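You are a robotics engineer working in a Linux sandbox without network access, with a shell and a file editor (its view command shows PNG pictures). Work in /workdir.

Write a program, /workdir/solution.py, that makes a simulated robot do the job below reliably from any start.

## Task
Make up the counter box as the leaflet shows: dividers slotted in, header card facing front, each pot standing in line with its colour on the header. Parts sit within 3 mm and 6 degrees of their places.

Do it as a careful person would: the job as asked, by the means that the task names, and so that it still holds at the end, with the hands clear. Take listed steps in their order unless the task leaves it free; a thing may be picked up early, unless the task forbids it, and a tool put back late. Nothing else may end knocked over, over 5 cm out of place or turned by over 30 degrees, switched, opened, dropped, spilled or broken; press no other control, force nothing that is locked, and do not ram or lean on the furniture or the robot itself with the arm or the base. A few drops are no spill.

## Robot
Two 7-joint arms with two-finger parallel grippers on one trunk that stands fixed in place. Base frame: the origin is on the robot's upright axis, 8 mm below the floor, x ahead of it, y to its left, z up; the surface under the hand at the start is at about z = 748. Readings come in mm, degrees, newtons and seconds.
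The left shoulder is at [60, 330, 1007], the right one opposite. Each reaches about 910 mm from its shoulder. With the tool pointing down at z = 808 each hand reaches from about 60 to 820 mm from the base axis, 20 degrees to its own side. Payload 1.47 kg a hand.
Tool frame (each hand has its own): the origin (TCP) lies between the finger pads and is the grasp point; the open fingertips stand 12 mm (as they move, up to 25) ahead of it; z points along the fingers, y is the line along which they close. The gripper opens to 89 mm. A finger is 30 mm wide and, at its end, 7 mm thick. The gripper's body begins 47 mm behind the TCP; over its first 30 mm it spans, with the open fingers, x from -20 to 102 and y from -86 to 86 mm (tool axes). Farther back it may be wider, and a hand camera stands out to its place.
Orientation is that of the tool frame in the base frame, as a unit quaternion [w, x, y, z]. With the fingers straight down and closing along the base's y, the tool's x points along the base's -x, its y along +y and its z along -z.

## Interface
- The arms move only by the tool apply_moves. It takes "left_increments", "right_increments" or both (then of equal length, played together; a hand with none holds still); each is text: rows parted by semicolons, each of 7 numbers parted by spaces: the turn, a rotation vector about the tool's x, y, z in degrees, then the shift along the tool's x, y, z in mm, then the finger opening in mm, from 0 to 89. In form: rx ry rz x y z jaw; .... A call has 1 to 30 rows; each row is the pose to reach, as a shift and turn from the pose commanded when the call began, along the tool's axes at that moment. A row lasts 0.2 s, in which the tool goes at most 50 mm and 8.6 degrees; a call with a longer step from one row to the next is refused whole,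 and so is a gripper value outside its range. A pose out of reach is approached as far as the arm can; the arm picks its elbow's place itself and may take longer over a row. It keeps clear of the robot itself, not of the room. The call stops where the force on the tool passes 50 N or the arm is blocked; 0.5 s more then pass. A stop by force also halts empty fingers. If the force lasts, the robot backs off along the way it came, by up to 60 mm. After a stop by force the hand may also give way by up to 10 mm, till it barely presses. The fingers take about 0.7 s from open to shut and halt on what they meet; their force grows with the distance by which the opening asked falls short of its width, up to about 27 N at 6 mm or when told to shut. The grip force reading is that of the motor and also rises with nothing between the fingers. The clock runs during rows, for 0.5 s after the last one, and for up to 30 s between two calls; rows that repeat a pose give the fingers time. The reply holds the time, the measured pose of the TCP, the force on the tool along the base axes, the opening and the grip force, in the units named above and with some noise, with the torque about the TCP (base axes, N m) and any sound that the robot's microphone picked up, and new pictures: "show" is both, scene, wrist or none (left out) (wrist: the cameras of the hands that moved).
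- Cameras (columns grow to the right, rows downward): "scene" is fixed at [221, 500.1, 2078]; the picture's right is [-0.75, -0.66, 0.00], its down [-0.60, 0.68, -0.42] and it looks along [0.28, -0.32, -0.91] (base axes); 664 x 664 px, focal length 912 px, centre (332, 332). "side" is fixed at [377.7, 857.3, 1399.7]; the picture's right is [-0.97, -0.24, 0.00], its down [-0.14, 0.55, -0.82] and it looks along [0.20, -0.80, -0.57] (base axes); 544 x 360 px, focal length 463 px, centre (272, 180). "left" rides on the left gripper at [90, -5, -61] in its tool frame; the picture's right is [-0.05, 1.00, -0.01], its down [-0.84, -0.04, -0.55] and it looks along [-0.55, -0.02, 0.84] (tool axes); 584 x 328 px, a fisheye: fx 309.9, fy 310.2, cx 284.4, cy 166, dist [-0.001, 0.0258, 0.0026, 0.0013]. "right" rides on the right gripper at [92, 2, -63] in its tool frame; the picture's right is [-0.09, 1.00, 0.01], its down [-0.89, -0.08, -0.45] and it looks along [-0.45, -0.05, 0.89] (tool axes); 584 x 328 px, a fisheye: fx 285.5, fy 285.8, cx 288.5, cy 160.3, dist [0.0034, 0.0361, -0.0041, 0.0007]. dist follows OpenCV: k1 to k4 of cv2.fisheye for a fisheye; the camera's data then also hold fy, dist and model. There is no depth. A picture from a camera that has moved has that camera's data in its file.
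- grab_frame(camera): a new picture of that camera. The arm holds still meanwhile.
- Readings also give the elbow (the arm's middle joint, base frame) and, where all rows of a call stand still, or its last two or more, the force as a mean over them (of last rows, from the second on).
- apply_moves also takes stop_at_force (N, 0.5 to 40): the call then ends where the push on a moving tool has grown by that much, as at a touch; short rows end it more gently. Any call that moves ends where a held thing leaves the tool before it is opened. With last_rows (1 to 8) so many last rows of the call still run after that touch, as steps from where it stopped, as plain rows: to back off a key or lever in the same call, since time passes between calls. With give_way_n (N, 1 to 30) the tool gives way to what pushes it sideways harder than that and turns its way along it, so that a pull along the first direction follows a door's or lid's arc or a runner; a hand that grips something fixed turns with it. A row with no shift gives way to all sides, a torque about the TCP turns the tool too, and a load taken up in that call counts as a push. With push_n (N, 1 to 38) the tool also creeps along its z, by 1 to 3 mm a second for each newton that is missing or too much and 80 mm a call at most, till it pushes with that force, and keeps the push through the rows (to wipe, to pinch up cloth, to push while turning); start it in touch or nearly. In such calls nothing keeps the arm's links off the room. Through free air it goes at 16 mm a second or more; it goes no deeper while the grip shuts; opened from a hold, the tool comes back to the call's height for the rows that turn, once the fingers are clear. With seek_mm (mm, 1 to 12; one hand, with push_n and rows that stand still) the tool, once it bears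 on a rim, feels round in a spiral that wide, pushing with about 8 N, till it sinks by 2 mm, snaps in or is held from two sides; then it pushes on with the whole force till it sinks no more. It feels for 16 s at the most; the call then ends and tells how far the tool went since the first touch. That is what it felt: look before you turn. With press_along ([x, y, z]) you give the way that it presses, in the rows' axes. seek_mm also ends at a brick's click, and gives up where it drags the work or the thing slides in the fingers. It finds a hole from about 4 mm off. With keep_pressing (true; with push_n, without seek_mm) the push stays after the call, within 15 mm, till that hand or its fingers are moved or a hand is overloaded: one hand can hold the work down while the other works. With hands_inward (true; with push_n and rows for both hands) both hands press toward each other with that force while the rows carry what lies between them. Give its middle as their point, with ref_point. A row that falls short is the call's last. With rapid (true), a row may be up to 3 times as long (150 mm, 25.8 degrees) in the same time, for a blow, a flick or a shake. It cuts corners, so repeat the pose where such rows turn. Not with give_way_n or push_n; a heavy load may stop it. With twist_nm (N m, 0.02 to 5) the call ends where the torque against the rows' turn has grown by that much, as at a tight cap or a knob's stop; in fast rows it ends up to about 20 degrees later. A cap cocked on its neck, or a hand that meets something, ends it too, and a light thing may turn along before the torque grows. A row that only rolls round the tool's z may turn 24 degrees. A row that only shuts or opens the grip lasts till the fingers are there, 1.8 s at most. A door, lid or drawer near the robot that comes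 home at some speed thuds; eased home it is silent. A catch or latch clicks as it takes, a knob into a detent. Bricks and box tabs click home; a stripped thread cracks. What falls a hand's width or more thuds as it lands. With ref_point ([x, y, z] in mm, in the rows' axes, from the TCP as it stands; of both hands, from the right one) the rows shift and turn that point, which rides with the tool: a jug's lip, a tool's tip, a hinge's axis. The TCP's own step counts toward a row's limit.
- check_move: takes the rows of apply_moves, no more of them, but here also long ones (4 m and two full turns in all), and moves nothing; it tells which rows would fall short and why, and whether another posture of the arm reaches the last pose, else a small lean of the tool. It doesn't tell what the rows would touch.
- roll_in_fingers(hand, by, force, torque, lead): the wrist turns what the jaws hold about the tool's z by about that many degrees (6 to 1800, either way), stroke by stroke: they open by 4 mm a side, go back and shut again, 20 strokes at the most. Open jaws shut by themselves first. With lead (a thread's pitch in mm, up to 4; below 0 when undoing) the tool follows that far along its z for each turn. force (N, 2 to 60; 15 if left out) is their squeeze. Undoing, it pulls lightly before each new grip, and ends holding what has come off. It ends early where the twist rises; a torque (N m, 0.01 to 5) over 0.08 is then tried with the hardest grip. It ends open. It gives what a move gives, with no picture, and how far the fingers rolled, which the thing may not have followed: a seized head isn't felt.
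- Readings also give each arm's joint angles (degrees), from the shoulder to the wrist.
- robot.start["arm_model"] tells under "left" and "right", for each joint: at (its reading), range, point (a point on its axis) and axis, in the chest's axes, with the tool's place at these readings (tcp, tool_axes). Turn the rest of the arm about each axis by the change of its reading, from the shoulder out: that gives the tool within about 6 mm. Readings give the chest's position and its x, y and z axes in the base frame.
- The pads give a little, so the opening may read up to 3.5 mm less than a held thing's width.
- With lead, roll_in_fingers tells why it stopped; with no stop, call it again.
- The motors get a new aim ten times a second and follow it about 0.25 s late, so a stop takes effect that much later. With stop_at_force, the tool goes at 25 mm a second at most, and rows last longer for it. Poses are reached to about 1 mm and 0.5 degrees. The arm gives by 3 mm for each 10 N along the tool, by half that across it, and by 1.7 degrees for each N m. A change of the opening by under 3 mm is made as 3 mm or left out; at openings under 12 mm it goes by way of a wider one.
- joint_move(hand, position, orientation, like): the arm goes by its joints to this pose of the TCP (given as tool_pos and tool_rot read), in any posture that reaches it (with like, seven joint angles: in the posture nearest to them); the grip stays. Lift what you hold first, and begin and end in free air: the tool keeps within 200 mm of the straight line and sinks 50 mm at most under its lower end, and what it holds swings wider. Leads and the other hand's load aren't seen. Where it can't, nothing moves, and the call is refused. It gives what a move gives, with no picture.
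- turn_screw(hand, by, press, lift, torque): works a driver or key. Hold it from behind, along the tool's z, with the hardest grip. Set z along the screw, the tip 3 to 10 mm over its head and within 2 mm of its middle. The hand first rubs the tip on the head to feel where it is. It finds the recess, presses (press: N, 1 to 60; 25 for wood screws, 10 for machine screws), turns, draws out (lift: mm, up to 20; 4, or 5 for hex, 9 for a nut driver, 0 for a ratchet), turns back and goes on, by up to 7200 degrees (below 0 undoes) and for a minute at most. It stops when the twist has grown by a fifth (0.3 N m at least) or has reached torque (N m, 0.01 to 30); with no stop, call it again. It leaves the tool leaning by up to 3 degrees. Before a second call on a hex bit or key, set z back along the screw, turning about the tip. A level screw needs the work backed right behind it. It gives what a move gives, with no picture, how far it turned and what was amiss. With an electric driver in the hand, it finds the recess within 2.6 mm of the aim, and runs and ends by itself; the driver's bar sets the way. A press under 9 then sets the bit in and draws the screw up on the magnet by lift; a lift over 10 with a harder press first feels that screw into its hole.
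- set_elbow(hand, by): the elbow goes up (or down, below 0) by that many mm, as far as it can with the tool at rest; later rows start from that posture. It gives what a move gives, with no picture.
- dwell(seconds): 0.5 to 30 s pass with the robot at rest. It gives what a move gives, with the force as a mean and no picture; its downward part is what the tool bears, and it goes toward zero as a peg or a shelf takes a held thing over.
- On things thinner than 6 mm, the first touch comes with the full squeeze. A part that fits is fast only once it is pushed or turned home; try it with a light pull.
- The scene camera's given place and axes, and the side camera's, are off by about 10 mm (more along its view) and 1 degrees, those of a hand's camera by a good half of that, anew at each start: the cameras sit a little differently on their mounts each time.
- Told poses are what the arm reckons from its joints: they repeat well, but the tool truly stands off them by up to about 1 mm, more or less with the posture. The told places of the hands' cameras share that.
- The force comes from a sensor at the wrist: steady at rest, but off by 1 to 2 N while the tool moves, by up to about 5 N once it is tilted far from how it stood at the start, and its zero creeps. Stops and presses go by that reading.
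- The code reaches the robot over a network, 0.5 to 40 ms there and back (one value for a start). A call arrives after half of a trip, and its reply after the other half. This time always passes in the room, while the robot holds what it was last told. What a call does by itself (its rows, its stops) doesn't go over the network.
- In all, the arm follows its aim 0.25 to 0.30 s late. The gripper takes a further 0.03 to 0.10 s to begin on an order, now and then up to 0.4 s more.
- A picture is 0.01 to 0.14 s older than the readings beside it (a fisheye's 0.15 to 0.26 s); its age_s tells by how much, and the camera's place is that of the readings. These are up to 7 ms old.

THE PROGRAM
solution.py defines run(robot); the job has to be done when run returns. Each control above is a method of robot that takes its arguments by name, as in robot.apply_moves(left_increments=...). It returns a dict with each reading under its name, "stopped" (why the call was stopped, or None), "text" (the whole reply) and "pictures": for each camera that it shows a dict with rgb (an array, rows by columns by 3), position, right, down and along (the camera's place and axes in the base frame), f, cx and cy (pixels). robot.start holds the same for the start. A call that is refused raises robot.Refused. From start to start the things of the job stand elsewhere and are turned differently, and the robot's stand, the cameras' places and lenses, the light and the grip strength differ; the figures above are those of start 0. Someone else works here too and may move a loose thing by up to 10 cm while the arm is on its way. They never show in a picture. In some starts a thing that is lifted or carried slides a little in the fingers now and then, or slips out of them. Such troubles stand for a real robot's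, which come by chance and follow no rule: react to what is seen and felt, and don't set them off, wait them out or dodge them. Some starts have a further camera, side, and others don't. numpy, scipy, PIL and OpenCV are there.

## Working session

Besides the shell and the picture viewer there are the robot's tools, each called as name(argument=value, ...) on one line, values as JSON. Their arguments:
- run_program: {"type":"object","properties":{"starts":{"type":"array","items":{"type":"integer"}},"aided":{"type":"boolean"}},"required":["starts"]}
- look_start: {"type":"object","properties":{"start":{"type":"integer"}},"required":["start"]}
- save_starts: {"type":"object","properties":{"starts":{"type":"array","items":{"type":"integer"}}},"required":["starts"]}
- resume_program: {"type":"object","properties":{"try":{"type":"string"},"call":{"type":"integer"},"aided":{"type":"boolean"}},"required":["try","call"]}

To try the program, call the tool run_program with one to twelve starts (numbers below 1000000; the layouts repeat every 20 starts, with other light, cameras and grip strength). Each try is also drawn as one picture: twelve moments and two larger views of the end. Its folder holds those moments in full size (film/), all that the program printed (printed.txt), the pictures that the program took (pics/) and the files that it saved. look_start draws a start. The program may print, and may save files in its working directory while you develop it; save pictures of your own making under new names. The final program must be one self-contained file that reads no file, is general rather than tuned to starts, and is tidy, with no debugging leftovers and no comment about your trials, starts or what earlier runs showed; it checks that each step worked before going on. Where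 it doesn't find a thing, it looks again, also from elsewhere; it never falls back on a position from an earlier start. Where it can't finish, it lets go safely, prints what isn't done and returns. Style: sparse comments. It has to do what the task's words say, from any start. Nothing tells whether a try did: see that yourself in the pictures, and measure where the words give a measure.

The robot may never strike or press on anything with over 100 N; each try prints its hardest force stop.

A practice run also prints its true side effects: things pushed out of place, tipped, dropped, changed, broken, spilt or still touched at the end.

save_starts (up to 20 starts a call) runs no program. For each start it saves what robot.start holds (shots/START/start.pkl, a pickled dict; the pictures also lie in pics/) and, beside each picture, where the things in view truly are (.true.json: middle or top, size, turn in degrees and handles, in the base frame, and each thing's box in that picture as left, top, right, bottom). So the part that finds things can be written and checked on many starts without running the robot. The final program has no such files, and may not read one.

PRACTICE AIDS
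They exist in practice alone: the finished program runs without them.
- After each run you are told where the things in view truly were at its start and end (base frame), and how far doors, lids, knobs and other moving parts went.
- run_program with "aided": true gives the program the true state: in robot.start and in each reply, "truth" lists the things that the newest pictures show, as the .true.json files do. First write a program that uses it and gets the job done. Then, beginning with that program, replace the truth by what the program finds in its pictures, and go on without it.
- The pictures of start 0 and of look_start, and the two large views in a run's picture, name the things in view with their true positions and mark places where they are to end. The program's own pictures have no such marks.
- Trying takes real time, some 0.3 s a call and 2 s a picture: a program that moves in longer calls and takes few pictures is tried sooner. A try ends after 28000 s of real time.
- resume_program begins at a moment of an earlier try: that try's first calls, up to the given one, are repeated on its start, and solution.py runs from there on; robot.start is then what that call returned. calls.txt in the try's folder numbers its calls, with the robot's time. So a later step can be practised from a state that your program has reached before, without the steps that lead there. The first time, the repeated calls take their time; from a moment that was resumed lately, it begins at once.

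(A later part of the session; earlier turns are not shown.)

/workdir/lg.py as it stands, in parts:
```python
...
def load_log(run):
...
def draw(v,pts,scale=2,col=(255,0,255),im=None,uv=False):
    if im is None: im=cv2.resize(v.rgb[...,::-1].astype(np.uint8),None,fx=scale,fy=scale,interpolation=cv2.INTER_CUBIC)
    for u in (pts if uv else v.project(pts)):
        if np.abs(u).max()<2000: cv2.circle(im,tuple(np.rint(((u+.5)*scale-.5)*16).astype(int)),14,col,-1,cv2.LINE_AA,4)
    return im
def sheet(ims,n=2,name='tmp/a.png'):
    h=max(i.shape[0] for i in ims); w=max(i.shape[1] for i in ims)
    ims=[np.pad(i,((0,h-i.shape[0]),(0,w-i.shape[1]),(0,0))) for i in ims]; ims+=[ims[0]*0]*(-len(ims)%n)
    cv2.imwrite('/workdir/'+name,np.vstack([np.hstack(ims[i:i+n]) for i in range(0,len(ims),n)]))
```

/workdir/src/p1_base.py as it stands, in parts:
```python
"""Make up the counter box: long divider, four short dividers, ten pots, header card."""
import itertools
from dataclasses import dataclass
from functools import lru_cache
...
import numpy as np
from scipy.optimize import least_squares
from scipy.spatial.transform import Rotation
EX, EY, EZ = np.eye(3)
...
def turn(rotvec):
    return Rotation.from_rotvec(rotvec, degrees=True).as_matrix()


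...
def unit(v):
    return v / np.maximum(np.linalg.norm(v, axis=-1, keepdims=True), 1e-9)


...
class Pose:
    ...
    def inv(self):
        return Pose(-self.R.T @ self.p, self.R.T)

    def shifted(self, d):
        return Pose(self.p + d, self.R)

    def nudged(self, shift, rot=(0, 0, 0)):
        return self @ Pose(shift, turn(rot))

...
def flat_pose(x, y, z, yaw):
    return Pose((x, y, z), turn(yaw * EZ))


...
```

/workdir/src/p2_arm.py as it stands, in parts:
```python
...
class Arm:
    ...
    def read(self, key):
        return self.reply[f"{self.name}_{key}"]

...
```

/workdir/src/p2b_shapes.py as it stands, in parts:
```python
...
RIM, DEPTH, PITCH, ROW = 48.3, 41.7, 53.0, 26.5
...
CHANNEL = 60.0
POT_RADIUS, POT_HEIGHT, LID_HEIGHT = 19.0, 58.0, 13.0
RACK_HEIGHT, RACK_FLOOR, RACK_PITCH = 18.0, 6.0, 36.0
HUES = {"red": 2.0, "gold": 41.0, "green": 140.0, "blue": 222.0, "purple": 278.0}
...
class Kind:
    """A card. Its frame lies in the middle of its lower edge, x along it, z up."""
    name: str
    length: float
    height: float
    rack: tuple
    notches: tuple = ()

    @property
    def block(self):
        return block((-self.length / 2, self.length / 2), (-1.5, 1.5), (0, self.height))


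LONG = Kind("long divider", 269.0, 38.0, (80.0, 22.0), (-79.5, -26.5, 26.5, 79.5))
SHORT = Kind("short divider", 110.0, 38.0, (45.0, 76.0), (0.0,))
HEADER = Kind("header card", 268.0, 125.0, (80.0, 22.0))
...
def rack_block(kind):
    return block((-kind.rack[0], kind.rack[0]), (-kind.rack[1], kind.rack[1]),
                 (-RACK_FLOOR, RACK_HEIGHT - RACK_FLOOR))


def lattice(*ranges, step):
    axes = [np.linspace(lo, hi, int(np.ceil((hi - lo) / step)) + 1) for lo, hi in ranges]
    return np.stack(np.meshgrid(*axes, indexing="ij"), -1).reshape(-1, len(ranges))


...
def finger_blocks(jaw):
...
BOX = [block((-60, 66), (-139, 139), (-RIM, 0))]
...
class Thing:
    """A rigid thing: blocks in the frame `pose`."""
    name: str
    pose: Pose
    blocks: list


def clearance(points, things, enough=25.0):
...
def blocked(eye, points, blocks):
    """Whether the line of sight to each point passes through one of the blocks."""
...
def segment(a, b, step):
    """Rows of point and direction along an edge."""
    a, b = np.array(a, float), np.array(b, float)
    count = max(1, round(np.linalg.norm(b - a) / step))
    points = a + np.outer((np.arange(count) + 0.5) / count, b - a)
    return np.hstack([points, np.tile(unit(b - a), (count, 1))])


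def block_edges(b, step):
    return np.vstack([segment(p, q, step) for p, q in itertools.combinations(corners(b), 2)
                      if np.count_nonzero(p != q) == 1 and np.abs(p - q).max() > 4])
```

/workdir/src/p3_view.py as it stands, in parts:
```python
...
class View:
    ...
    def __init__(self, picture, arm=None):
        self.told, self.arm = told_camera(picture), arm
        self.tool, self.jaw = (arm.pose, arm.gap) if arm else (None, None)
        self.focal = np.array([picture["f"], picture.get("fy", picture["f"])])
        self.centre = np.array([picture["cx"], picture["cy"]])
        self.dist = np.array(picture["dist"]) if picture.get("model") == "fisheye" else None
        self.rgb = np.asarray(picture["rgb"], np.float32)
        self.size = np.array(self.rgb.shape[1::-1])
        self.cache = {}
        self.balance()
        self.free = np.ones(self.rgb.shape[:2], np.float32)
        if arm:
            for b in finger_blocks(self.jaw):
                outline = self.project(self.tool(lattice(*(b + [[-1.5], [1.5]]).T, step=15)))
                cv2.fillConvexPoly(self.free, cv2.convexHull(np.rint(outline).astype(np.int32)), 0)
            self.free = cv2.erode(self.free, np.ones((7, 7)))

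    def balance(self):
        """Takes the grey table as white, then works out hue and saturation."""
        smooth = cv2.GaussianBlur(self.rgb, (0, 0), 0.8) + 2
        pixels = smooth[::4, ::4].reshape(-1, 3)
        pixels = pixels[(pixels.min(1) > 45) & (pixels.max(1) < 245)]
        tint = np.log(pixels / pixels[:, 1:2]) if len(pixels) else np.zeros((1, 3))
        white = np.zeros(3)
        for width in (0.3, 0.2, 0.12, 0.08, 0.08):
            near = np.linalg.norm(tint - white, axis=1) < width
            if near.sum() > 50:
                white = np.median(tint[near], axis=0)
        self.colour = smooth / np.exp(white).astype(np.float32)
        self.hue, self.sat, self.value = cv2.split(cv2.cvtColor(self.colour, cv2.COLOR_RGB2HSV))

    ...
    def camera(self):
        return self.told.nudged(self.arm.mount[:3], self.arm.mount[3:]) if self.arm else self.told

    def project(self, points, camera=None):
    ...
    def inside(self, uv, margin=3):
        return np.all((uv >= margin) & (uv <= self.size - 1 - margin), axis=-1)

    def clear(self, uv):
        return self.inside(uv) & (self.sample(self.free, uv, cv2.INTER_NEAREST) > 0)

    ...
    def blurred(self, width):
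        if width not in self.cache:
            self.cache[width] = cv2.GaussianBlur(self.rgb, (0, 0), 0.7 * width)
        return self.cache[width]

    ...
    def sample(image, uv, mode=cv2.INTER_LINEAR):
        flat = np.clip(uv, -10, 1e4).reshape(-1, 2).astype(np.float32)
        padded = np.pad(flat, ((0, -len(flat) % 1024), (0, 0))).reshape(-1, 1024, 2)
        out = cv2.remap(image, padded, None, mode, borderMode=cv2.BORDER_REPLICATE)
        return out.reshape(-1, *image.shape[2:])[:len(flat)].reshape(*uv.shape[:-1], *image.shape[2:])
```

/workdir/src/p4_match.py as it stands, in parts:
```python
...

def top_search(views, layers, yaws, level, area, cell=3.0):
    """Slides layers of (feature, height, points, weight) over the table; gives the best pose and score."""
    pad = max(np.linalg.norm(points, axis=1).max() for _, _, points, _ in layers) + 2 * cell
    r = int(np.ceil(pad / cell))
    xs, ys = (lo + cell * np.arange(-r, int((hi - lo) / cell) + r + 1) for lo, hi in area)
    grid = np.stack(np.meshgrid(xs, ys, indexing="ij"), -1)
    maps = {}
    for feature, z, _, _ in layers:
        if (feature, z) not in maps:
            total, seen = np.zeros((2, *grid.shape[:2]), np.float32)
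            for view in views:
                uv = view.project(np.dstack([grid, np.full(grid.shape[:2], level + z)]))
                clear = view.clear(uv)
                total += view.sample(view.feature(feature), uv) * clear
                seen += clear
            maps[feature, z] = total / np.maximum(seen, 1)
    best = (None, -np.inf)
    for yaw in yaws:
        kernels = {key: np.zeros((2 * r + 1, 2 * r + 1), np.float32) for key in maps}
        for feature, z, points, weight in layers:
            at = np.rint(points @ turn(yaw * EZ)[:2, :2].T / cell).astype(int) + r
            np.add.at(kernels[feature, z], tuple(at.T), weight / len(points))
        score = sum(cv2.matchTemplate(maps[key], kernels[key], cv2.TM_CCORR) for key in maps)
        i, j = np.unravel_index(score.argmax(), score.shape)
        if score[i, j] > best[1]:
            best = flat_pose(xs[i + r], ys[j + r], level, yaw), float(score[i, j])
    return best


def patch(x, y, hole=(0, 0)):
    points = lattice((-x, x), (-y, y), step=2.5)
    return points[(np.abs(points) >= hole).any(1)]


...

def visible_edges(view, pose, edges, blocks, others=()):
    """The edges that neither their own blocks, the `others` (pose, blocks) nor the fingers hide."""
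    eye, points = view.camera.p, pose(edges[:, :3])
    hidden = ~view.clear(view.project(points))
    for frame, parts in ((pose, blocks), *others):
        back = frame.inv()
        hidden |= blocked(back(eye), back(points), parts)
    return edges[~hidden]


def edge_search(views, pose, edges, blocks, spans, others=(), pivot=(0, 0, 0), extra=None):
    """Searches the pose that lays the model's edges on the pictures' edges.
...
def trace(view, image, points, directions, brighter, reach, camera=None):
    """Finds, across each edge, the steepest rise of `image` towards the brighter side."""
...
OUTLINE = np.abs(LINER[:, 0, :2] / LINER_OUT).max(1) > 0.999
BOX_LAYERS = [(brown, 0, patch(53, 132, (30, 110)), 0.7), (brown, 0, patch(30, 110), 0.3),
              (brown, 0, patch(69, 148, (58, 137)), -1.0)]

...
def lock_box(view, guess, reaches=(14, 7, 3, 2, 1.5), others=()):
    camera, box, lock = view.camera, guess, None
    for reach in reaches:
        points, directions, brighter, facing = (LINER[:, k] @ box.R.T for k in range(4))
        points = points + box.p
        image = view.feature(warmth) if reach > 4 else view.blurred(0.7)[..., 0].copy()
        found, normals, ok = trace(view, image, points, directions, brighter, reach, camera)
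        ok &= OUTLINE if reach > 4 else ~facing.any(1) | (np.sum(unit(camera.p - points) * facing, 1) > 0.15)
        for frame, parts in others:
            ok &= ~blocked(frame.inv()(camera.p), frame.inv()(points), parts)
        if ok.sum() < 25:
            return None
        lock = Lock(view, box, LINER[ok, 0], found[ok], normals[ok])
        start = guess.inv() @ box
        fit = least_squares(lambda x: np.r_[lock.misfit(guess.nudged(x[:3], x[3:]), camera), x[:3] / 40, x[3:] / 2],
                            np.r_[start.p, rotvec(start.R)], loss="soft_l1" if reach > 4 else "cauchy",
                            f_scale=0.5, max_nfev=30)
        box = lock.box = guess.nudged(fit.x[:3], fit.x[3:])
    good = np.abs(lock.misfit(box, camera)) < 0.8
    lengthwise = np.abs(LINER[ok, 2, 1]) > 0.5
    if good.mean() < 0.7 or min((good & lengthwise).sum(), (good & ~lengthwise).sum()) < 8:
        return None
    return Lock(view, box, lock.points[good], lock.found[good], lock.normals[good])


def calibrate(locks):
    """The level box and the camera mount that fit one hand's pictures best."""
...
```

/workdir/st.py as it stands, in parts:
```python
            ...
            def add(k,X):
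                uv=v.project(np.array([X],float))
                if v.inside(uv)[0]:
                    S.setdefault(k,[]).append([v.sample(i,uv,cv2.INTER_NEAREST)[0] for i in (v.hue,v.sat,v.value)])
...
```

View /workdir/tmp/a.png

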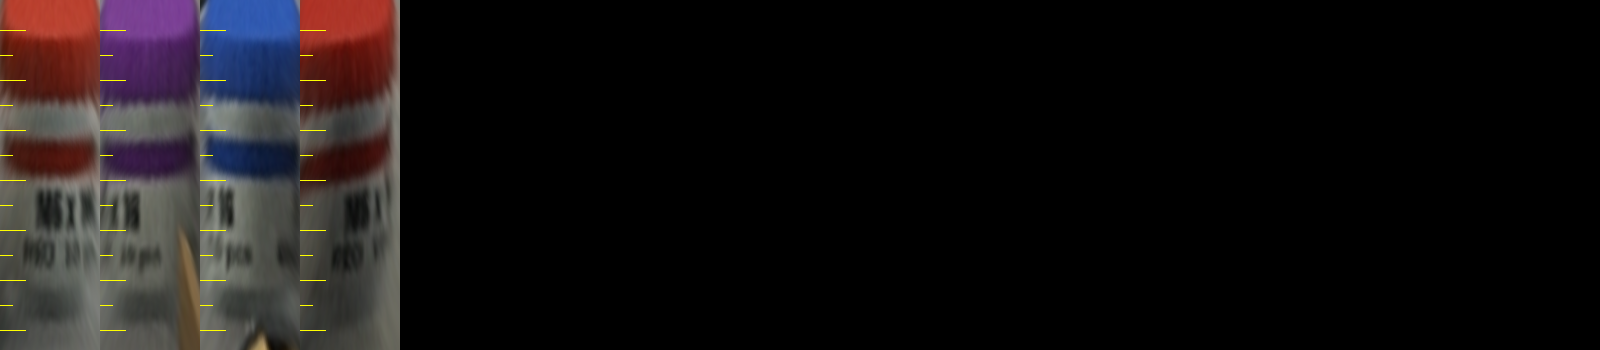

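```bash
cd /workdir && python - <<'EOF'
s=open('src/p2b_shapes.py').read()
s=s.replace("POT_RADIUS, POT_HEIGHT, LID_HEIGHT = 19.0, 58.0, 13.0","POT_RADIUS, POT_HEIGHT, LID_HEIGHT = 19.0, 58.0, 12.0")
s=s.replace('''    rack: tuple
    notches: tuple = ()
''','''    rack: tuple
    slots: tuple = (0.0,)
    notches: tuple = ()
''')
s=s.replace('''LONG = Kind("long divider", 269.0, 38.0, (80.0, 22.0), (-79.5, -26.5, 26.5, 79.5))
SHORT = Kind("short divider", 110.0, 38.0, (45.0, 76.0), (0.0,))''','''LONG = Kind("long divider", 269.0, 38.0, (80.0, 22.0), notches=(-79.5, -26.5, 26.5, 79.5))
SHORT = Kind("short divider", 110.0, 38.0, (45.0, 76.0), slots=(-54.0, -18.0, 18.0, 54.0))''')
s=s.replace("RACK_HEIGHT, RACK_FLOOR, RACK_PITCH = 18.0, 6.0, 36.0","RACK_HEIGHT, RACK_FLOOR = 18.0, 6.0\nPATCH_WIDTH, PATCH_LOW, PATCH_HIGH = 47.0, 56.0, 87.0")
s=s.replace('''    pose: Pose
    blocks: list
''','''    pose: Pose
    blocks: list
    kind: object = None
''')
open('src/p2b_shapes.py','w').write(s)
s=open('src/p1_base.py').read()
s=s.replace("import itertools\n","import copy\nimport itertools\n")
open('src/p1_base.py','w').write(s)
s=open('src/p3_view.py').read()
a=s.index("        if arm:\n            for b in finger_blocks"); b=s.index("    def balance")
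s=s[:a]+'''        if arm:
            self.free = self.without([Thing("fingers", self.tool, finger_blocks(self.jaw))]).free

    def without(self, things):
        """The same picture with these things masked out."""
        view, free = copy.copy(self), np.ones_like(self.free)
        for thing in things:
            for b in thing.blocks:
                points = thing.pose(lattice(*(b + [[-1.5], [1.5]]).T, step=15))
                outline = self.project(points[(points - self.camera.p) @ self.camera.R[:, 2] > 20])
                if len(outline):
                    cv2.fillConvexPoly(free, cv2.convexHull(np.rint(outline).astype(np.int32)), 0)
        view.free = self.free * cv2.erode(free, np.ones((7, 7)))
        return view

'''+s[b:]
open('src/p3_view.py','w').write(s)
s=open('src/p4_match.py').read()
a=s.index("def top_search"); b=s.index("def patch(")
s=s[:a]+'''def top_scores(views, layers, yaws, level, area, cell=3.0):
    """Slides layers of (feature, height, points, weight) over the table; gives places and scores by yaw."""
    r = int(np.ceil(max(np.linalg.norm(points, axis=1).max() for _, _, points, _ in layers) / cell)) + 2
    xs, ys = (lo + cell * np.arange(-r, int((hi - lo) / cell) + r + 1) for lo, hi in area)
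    grid = np.stack(np.meshgrid(xs, ys, indexing="ij"), -1)
    maps = {}
    for feature, z, _, _ in layers:
        if (feature, z) not in maps:
            total, seen = np.zeros((2, *grid.shape[:2]), np.float32)
            points = np.dstack([grid, np.full(grid.shape[:2], level + z)])
            for view in views:
                uv = view.project(points)
                weight = view.clear(uv) * view.focal[0] ** 2 / np.sum((points - view.camera.p) ** 2, -1)
                total += view.sample(view.feature(*feature), uv) * weight
                seen += weight
            maps[feature, z] = total / np.maximum(seen, 1e-3)
    scores = []
    for yaw in yaws:
        kernels = {key: np.zeros((2 * r + 1, 2 * r + 1), np.float32) for key in maps}
        for feature, z, points, weight in layers:
            at = np.rint(points @ turn(yaw * EZ)[:2, :2].T / cell).astype(int) + r
            np.add.at(kernels[feature, z], tuple(at.T), weight / len(points))
        scores.append(sum(cv2.matchTemplate(maps[key], kernels[key], cv2.TM_CCORR) for key in maps))
    return grid[r:-r, r:-r], np.array(scores)


def top_search(views, layers, yaws, level, area):
    places, scores = top_scores(views, layers, yaws, level, area)
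    k, i, j = np.unravel_index(scores.argmax(), scores.shape)
    return flat_pose(*places[i, j], level, yaws[k]), scores[k, i, j]


'''+s[b:]
s=s.replace('''BOX_LAYERS = [(brown, 0, patch(53, 132, (30, 110)), 0.7), (brown, 0, patch(30, 110), 0.3),
              (brown, 0, patch(69, 148, (58, 137)), -1.0)]''','''BOX_LAYERS = [(BROWN, 0, patch(53, 132, (30, 110)), 0.7), (BROWN, 0, patch(30, 110), 0.3),
              (BROWN, 0, patch(69, 148, (58, 137)), -1.0)]''')
s=s.replace('''def top_scores''','''def tint(view, colour):
    """How far each pixel leans towards the colour, whatever its brightness."""
    pure = np.cos(np.radians(HUES[colour] - np.array([0, 120, 240])))
    image = view.blurred(0.7) / view.white + 6
    return 250 * (image @ pure) / image.sum(-1)


BROWN, DARK, VIVID = (brown,), (dark,), (vivid,)


def top_scores''')
s=s.replace('''    """The edges that neither their own blocks, the `others` (pose, blocks) nor the fingers hide."""
    eye, points = view.camera.p, pose(edges[:, :3])
    hidden = ~view.clear(view.project(points))
    for frame, parts in ((pose, blocks), *others):
        back = frame.inv()
        hidden |= blocked(back(eye), back(points), parts)
    return edges[~hidden]
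''','''    points = pose(edges[:, :3])
    return edges[view.clear(view.project(points)) & ~hidden(view, points, [Thing("", pose, blocks), *others])]
''')
s=s.replace('''def visible_edges''','''def hidden(view, points, things):
    behind = np.zeros(len(points), bool)
    for thing in things:
        back = thing.pose.inv()
        behind |= blocked(back(view.camera.p), back(points), thing.blocks)
    return behind


def visible_edges''')
s=s.replace('''        for frame, parts in others:
            ok &= ~blocked(frame.inv()(camera.p), frame.inv()(points), parts)
''','''        ok &= ~hidden(view, points, others)
''')
open('src/p4_match.py','w').write(s)
s=open('src/p3_view.py').read()
s=s.replace('''        self.colour = smooth / np.exp(white).astype(np.float32)
''','''        self.white = np.exp(white).astype(np.float32)
        self.colour = smooth / self.white
''')
open('src/p3_view.py','w').write(s)
EOF
cat > src/p5_find.py <<'EOF'


# ---------------------------------------------------------------- cards

def strips(x, y):
    """Points of the strips x[0] <= |x| <= x[1], y[0] <= |y| <= y[1]."""
    return np.vstack([lattice(x, y, step=2.5) * signs for signs in itertools.product((-1, 1), repeat=2)])


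def rack_layers(kind, slots):
    """What a rack with cards in these slots looks like, by height over the cards' lower edge."""
    x, y = kind.rack
    end = kind.length / 2
    cards = np.vstack([patch(end - 3, 0) + [0, slot] for slot in slots])
    beyond = np.vstack([strips((end + 6, end + 16), (0, 0)) + [0, slot] for slot in slots])
    if kind is HEADER:
        patches = np.vstack([patch(21, 0) + [k * PITCH, 0] for k in range(-2, 3)])
        return [(VIVID, 60, patches, 0.3), (VIVID, 83, patches, 0.3), (DARK, 22, cards, 0.2), (DARK, 48, cards, 0.2),
                (DARK, 35, beyond, -0.2), (VIVID, 48, cards, -0.2), (VIVID, 95, cards, -0.2)]
    return [(BROWN, 12, patch(x - 2, y - 2), 0.4), (BROWN, 20, cards, 0.3), (BROWN, 34, cards, 0.3),
            (BROWN, 20, beyond, -0.3), (BROWN, 12, strips((0, x), (y + 12, y + 22)), -0.3),
            (BROWN, 12, strips((x + 14, x + 26), (y, y + 12)), -0.2)]


def card_edges(kind, step=6.0):
    edges = [block_edges(kind.block, step)]
    for x, side, face in itertools.product(kind.notches, (-1.8, 1.8), (-1.5, 1.5)):
        edges.append(segment((x + side, face, kind.height / 2), (x + side, face, kind.height), step))
    for x in (-kind.length / 2, kind.length / 2):
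        edges += [segment((x, -0.8, kind.height), (x, 0.8, kind.height), 0.5)]
    if kind is HEADER:
        for k in range(-2, 3):
            x = (k * PITCH - PATCH_WIDTH / 2, k * PITCH + PATCH_WIDTH / 2)
            edges += [segment((u, 1.5, PATCH_LOW + 4), (u, 1.5, PATCH_HIGH - 4), step) for u in x]
            edges += [segment((x[0] + 4, 1.5, z), (x[1] - 4, 1.5, z), 2 * step) for z in (PATCH_LOW, PATCH_HIGH)]
    return np.vstack(edges)


def find_rack(views, kind, slots, yaws, table, area, others):
    """The pose of a rack with its cards, or None."""
    pose, likeness = top_search([view.without(others) for view in views], rack_layers(kind, slots),
                                yaws, table + RACK_FLOOR, area)
    if likeness < 0.45:
        return None
    offsets = [np.array([0, slot, 0]) for slot in slots]
    edges = np.vstack([block_edges(rack_block(kind), 12)] + [card_edges(kind, 12) + np.r_[d, 0, 0, 0] for d in offsets])
    blocks = [rack_block(kind)] + [kind.block + d for d in offsets]
    views = sorted(views, key=lambda view: -len(visible_edges(view, pose, edges, blocks, others))
                   / np.linalg.norm(view.camera.p - pose.p))[:3]
    pose, sharpness = edge_search(views, pose, edges, blocks, (10, 8, 0, 0, 0, 5), others)
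    print('      rack',kind.name,round(likeness,2),round(sharpness,2))  #DEV
    return pose if sharpness > 0.3 else None


def read_header(views, pose, others):
    """The colours of the header's patches, from left to right as the robot sees them."""
    votes = np.zeros((5, len(HUES)))
    for view, k in itertools.product(views, range(5)):
        points = pose(lattice((-20, 20), (1.5, 1.5), (PATCH_LOW + 3, PATCH_HIGH - 3), step=5) + (2 - k) * PITCH * EX)
        uv = view.project(points)
        uv = uv[view.clear(uv) & ~hidden(view, points, others)]
        if len(uv) and pose.inv()(view.camera.p)[1] > 60:
            votes[k] += [view.sample(view.feature(painted, colour), uv).sum() for colour in HUES]
    return [list(HUES)[k] for k in linear_sum_assignment(-votes)[1]]


# ---------------------------------------------------------------- pots

def circle(count):
    angles = np.linspace(0, 2 * np.pi, count, endpoint=False)
    return np.column_stack([np.cos(angles), np.sin(angles), np.zeros(count)])


def pot_edges(eye):
    """Points, directions and coloured sides of the borders of lid and stripe, seen from `eye` in the pot's frame."""
    out = circle(40)
    along = np.cross(EZ, out)
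    rows = []
    for radius, z, side in ((POT_RADIUS, POT_HEIGHT, 0), (POT_RADIUS, POT_HEIGHT - LID_HEIGHT, 1),
                            (18.2, 38.7, -1), (18.2, 31.0, 1)):
        points = radius * out + z * EZ
        facing = np.sum(unit(eye - points) * out, 1)
        if side:
            keep, coloured = facing > (0.02 if radius == POT_RADIUS else 0.3), np.tile(side * EZ, (len(out), 1))
        else:
            keep, coloured = (facing < -0.02) == (eye[2] > POT_HEIGHT), -out - EZ
        rows.append(np.stack([points, along, coloured], 1)[keep])
    return np.vstack(rows)


def fit_pot(view, guess, colour, leeway=(30, 30, 0.05, 0.05, 0.05), reaches=(8, 4, 2.5), others=()):
    """Lays lid and stripe on the picture; `leeway` is the doubt in shift and tilt, about the lid. None if no pot."""
    top = guess.nudged(POT_HEIGHT * EZ)
    image, x = view.feature(tint, colour), np.zeros(5)

    def placed(x):
        return top.nudged(x[:3], (x[3], x[4], 0)).nudged(-POT_HEIGHT * EZ)

    for reach in reaches:
        pose = placed(x)
        rows = pot_edges(pose.inv()(view.camera.p))
        rows = rows[(rows[:, 0, 2] > 40) | (reach < 5)]
        points = pose(rows[:, 0])
        seen = view.clear(view.project(points)) & ~hidden(view, points, others)
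        found, normals, ok = trace(view, image, points, rows[:, 1] @ pose.R.T, rows[:, 2] @ pose.R.T, reach)
        ok &= seen
        if ok.sum() < 12:
            return None

        def misfit(x):
            return np.sum((view.project(placed(x)(rows[ok, 0])) - found[ok]) * normals[ok], 1)

        x = least_squares(lambda x: np.r_[misfit(x), x / leeway], x, loss="cauchy", f_scale=max(1, reach / 4),
                          max_nfev=25).x
    pose = placed(x)
    uv = view.project(pose(np.vstack([r * circle(12) + POT_HEIGHT * EZ for r in (7, 15)])))
    uv = uv[view.clear(uv)]
    filled = len(uv) > 6 and view.sample(view.feature(painted, colour), uv).mean() > 0.6
    return pose if filled and (np.abs(misfit(x)) < 2).sum() > 0.6 * seen.sum() else None


def find_pots(views, colour, level, area, others=()):
    """Poses of the pots of one colour that stand on this level, the surest first."""
    disc = np.vstack([r * circle(3 * r)[:, :2] for r in (4, 9, 13, 16)])
    ring = np.vstack([r * circle(2 * r)[:, :2] for r in (23, 26)])
    feature = (painted, colour)
    views = [view.without([thing for thing in others if thing.kind is HEADER]) for view in views]
    places, (scores,) = top_scores(views, [(feature, POT_HEIGHT, disc, 1.0), (feature, POT_HEIGHT, ring, -0.7)],
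                                   [0], level, area)
    pots = []
    while scores.max() > 0.4:
        place = places[np.unravel_index(scores.argmax(), scores.shape)]
        print('      pot?',colour,place,scores.max().round(2))  #DEV
        scores[np.linalg.norm(places - place, axis=-1) < 34] = 0
        guess = flat_pose(*place, level, 0)
        lid = guess(POT_RADIUS * circle(8) + POT_HEIGHT * EZ)
        near = sorted((view for view in views if view.clear(view.project(lid)).sum() > 5),
                      key=lambda view: np.linalg.norm(view.camera.p - guess.p))[:3]
        fits = [pose.p for pose in (fit_pot(view, guess, colour, reaches=(4, 2.5)) for view in near) if pose]
        if 2 * len(fits) > len(near) - 1 and fits and np.ptp(fits, axis=0).max() < 8:
            pots.append(Pose(np.median(fits, axis=0)))
    return pots
EOF
sed -i 's/from scipy.optimize import least_squares/from scipy.optimize import least_squares, linear_sum_assignment/' src/p1_base.py
cat > t6.py <<'EOF'
from lg import *
for run in sys.argv[1:]:
    V,arms,meta=load_log(run); g=flat_pose(*meta['box'][0],meta['box'][1]); print(run)
    for h,a in arms.items():
        a.box,a.mount=calibrate([lock_box(v,g) for v in V if v.cam==h and v.tag=='cal'])
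    T={(t['name'],tuple(t['centre'])):t for v in V for t in v.log['truth'] or []}.values()
    def tr(name,p):
        t=min((t for t in T if name in t['name']),key=lambda t:np.linalg.norm(np.array(t['centre'][:2])-p.p[:2]))
        return f"{name} {p.p[:2]} err {p.p[:2]-t['centre'][:2]} yaw {p.yaw:.1f} / {t['yaw']}"
    V=[v for v in V if v.arm and v.tag in('cal','sur')]; box=Thing('box',arms['left'].box,BOX); table=box.pose.p[2]-RIM; known=[box]
    for kind,yaws in((HEADER,np.arange(40,141,3)),(SHORT,np.arange(-90,90,3)),(LONG,np.arange(0,180,2))):
        t=time.time(); p=find_rack(V,kind,kind.slots,yaws,table,WORK_AREA,known)
        for sl in kind.slots: print(tr(kind.name,p.nudged((0,sl,0))),round(time.time()-t,1))
        known+=[Thing('rack',p,[rack_block(kind)])]+[Thing(kind.name,p.nudged((0,sl,0)),[kind.block],kind) for sl in kind.slots]
        if kind is HEADER: print(read_header(V,p,[box]))
    for c in HUES:
        t=time.time()
        for p in find_pots(V,c,table,WORK_AREA,known): print(tr(c,p)[:50],round(time.time()-t,1))
EOF
python t6.py 008_start0 008_start14
```

```text
008_start0
      rack header card 0.92 0.62
header card [813.51 258.03] err [-1.49  1.03] yaw 74.2 / -106.0 5.1
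['red', 'gold', 'green', 'blue', 'purple']
      rack short divider 0.94 0.56
short divider [ 725.78 -231.  ] err [-1.22  1.  ] yaw 0.2 / 180.0 2.9
short divider [ 725.68 -195.  ] err [-1.32  1.  ] yaw 0.2 / -180.0 2.9
short divider [ 725.57 -159.  ] err [-1.43  1.  ] yaw 0.2 / -180.0 2.9
short divider [ 725.47 -123.  ] err [-1.53  1.  ] yaw 0.2 / -180.0 2.9
      rack long divider 0.97 0.51
long divider [743.34  77.9 ] err [-0.66 -0.1 ] yaw 95.5 / 95.0 3.2
      pot? red [ 629. -121.] 0.87
      pot? red [671. 350.] 0.83
      pot? red [ 887. -637.] 0.58
      pot? red [875. -16.] 0.42
red [ 629.25 -123.08] err [0.25 1.92] yaw 0.0 / -7 0.5
red [669.97 348.55] err [-2.03 -2.45] yaw 0.0 / -1 0.5
      pot? gold [503. 248.] 0.74
      pot? gold [ 467. -133.] 0.7
gold [502.88 252.65] err [-0.12 -1.35] yaw 0.0 / 1 0.4
gold [ 462.69 -139.57] err [-1.31 -0.57] yaw 0.0 / 0.4
      pot? green [677. 425.] 0.85
      pot? green [587. 350.] 0.82
green [678.52 426.43] err [-0.48  0.43] yaw 0.0 /  0.4
green [586.9  351.54] err [-0.1  -2.46] yaw 0.0 /  0.4
      pot? blue [650. 272.] 0.86
      pot? blue [ 623. -214.] 0.83
      pot? blue [ 677. -697.] 0.45
      pot? blue [ 632. -679.] 0.44
      pot? blue [ 683. -568.] 0.41
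blue [650.76 273.22] err [-0.24 -1.78] yaw 0.0 / 1 0.5
blue [ 621.65 -213.66] err [-1.35  1.34] yaw 0.0 / 0.5
      pot? purple [728. 245.] 0.85
      pot? purple [ 548. -217.] 0.85
purple [730.07 246.67] err [-0.93 -1.33] yaw 0.0 / 0.5
purple [ 549.18 -218.91] err [-0.82  1.09] yaw 0.0 0.5
008_start14
      rack header card 0.97 0.56
header card [871.28 -54.2 ] err [ 0.28 -0.2 ] yaw 80.0 / -100.0 4.8
['red', 'gold', 'green', 'blue', 'purple']
      rack short divider 0.89 0.42
short divider [ 685.96 -554.33] err [-2.04 -3.33] yaw -22.5 / 158.0 2.7
short divider [ 699.71 -521.06] err [-2.29 -3.06] yaw -22.5 / 158.0 2.7
short divider [ 713.46 -487.79] err [-1.54 -3.79] yaw -22.5 / 158.0 2.7
short divider [ 727.22 -454.52] err [-1.78 -3.52] yaw -22.5 / 158.0 2.7
      rack long divider 0.91 0.39
long divider [ 774.72 -255.57] err [-1.28 -1.57] yaw 89.8 / 91.0 3.0
      pot? red [710.  98.] 0.84
      pot? red [ 608. -397.] 0.82
      pot? red [869. 464.] 0.58
      pot? red [ 875. -355.] 0.5
red [712.06  99.2 ] err [1.06 0.2 ] yaw 0.0 / -71. 0.5
red [ 608.28 -399.41] err [-0.72  1.59] yaw 0.0 /  0.5
      pot? gold [ 482. -340.] 0.81
      pot? gold [647.  56.] 0.72
gold [ 478.68 -345.14] err [1.68 2.86] yaw 0.0 / - 0.4
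gold [646.34  60.41] err [ 0.34 -0.59] yaw 0.0 / 1 0.4
      pot? green [824. 551.] 0.96
      pot? green [560. -22.] 0.8
      pot? green [782.  38.] 0.75
green [560.26 -21.13] err [ 3.26 -4.13] yaw 0.0 /  0.5
      pot? blue [833. 599.] 0.96
      pot? blue [683.  14.] 0.81
      pot? blue [ 608. -490.] 0.76
      pot? blue [887. 407.] 0.46
blue [682.95  17.16] err [ 0.95 -0.84] yaw 0.0 / 5 0.5
blue [ 610.3  -493.94] err [-0.7  -1.94] yaw 0.0 / 0.5
      pot? purple [ 470. -481.] 0.8
      pot? purple [749. -28.] 0.8
purple [ 466.63 -481.6 ] err [-3.37  2.4 ] yaw 0.0 0.4
purple [750.5  -26.12] err [-0.5  -3.12] yaw 0.0 / 0.4
```

```bash
cd /workdir && cat > t7.py <<'EOF'
from lg import *
ims=[]; E=[]
for run in sys.argv[1:]:
    V,arms,meta=load_log(run); g=flat_pose(*meta['box'][0],meta['box'][1]); print(run)
    for h,a in arms.items():
        a.box,a.mount=calibrate([lock_box(v,g) for v in V if v.cam==h and v.tag=='cal'])
    for v in V:
        if not v.arm or (run.endswith('14') and v.cam=='right'): continue
        for t in v.log['truth']:
            if 'pot' not in t['name']: continue
            c=t['name'].split()[0]; P=flat_pose(*t['centre'][:2],v.arm.box.p[2]-RIM,0); uv=v.project(P(POT_HEIGHT*EZ))
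            if not v.inside(uv,30) or not v.clear(uv[None])[0]: continue
            f=fit_pot(v,P.shifted([2,-2,0]),c,reaches=(4,2.5)); d=v.camera.p-P.p; u=unit(d*[1,1,0]); D=np.linalg.norm(d)
            if f: E.append([D,np.degrees(np.arctan2(d[2],np.hypot(*d[:2]))),(f.p-P.p)@u,(f.p-P.p)@np.cross(EZ,u)])
            if not f or len(E)%8==0:
                q=f or P; im=draw(v,q(pot_edges(q.inv()(v.camera.p))[:,0]),4,(0,255,255) if f else (255,255,255)); x,y=np.clip((uv*4).astype(int),100,None)
                im=im[y-100:y+100,x-100:x+100].copy(); cv2.putText(im,f'{D:.0f} {"ok" if f else "NO"}',(2,14),0,.5,(0,255,255)); ims.append(im)
E=np.array(E)
for lo,hi in((0,35),(35,45),(45,55),(55,70),(70,90)):
    e=E[(E[:,1]>lo)&(E[:,1]<=hi)]; print(lo,hi,len(e),e.mean(0),e.std(0)[2:])
sheet(ims[:40],8)
EOF
python t7.py 008_start0 008_start14
```

```text
008_start0
008_start14
0 35 4 [420.22  31.03   1.27  -1.28] [2.82 0.31]
35 45 16 [420.77  41.17   1.22  -0.62] [1.35 0.69]
45 55 29 [386.86  49.72   1.38  -0.3 ] [1.09 0.9 ]
55 70 28 [405.42  60.24   0.69  -0.26] [1.02 0.9 ]
70 90 10 [372.55  74.2    0.17  -0.13] [0.73 0.48]
```

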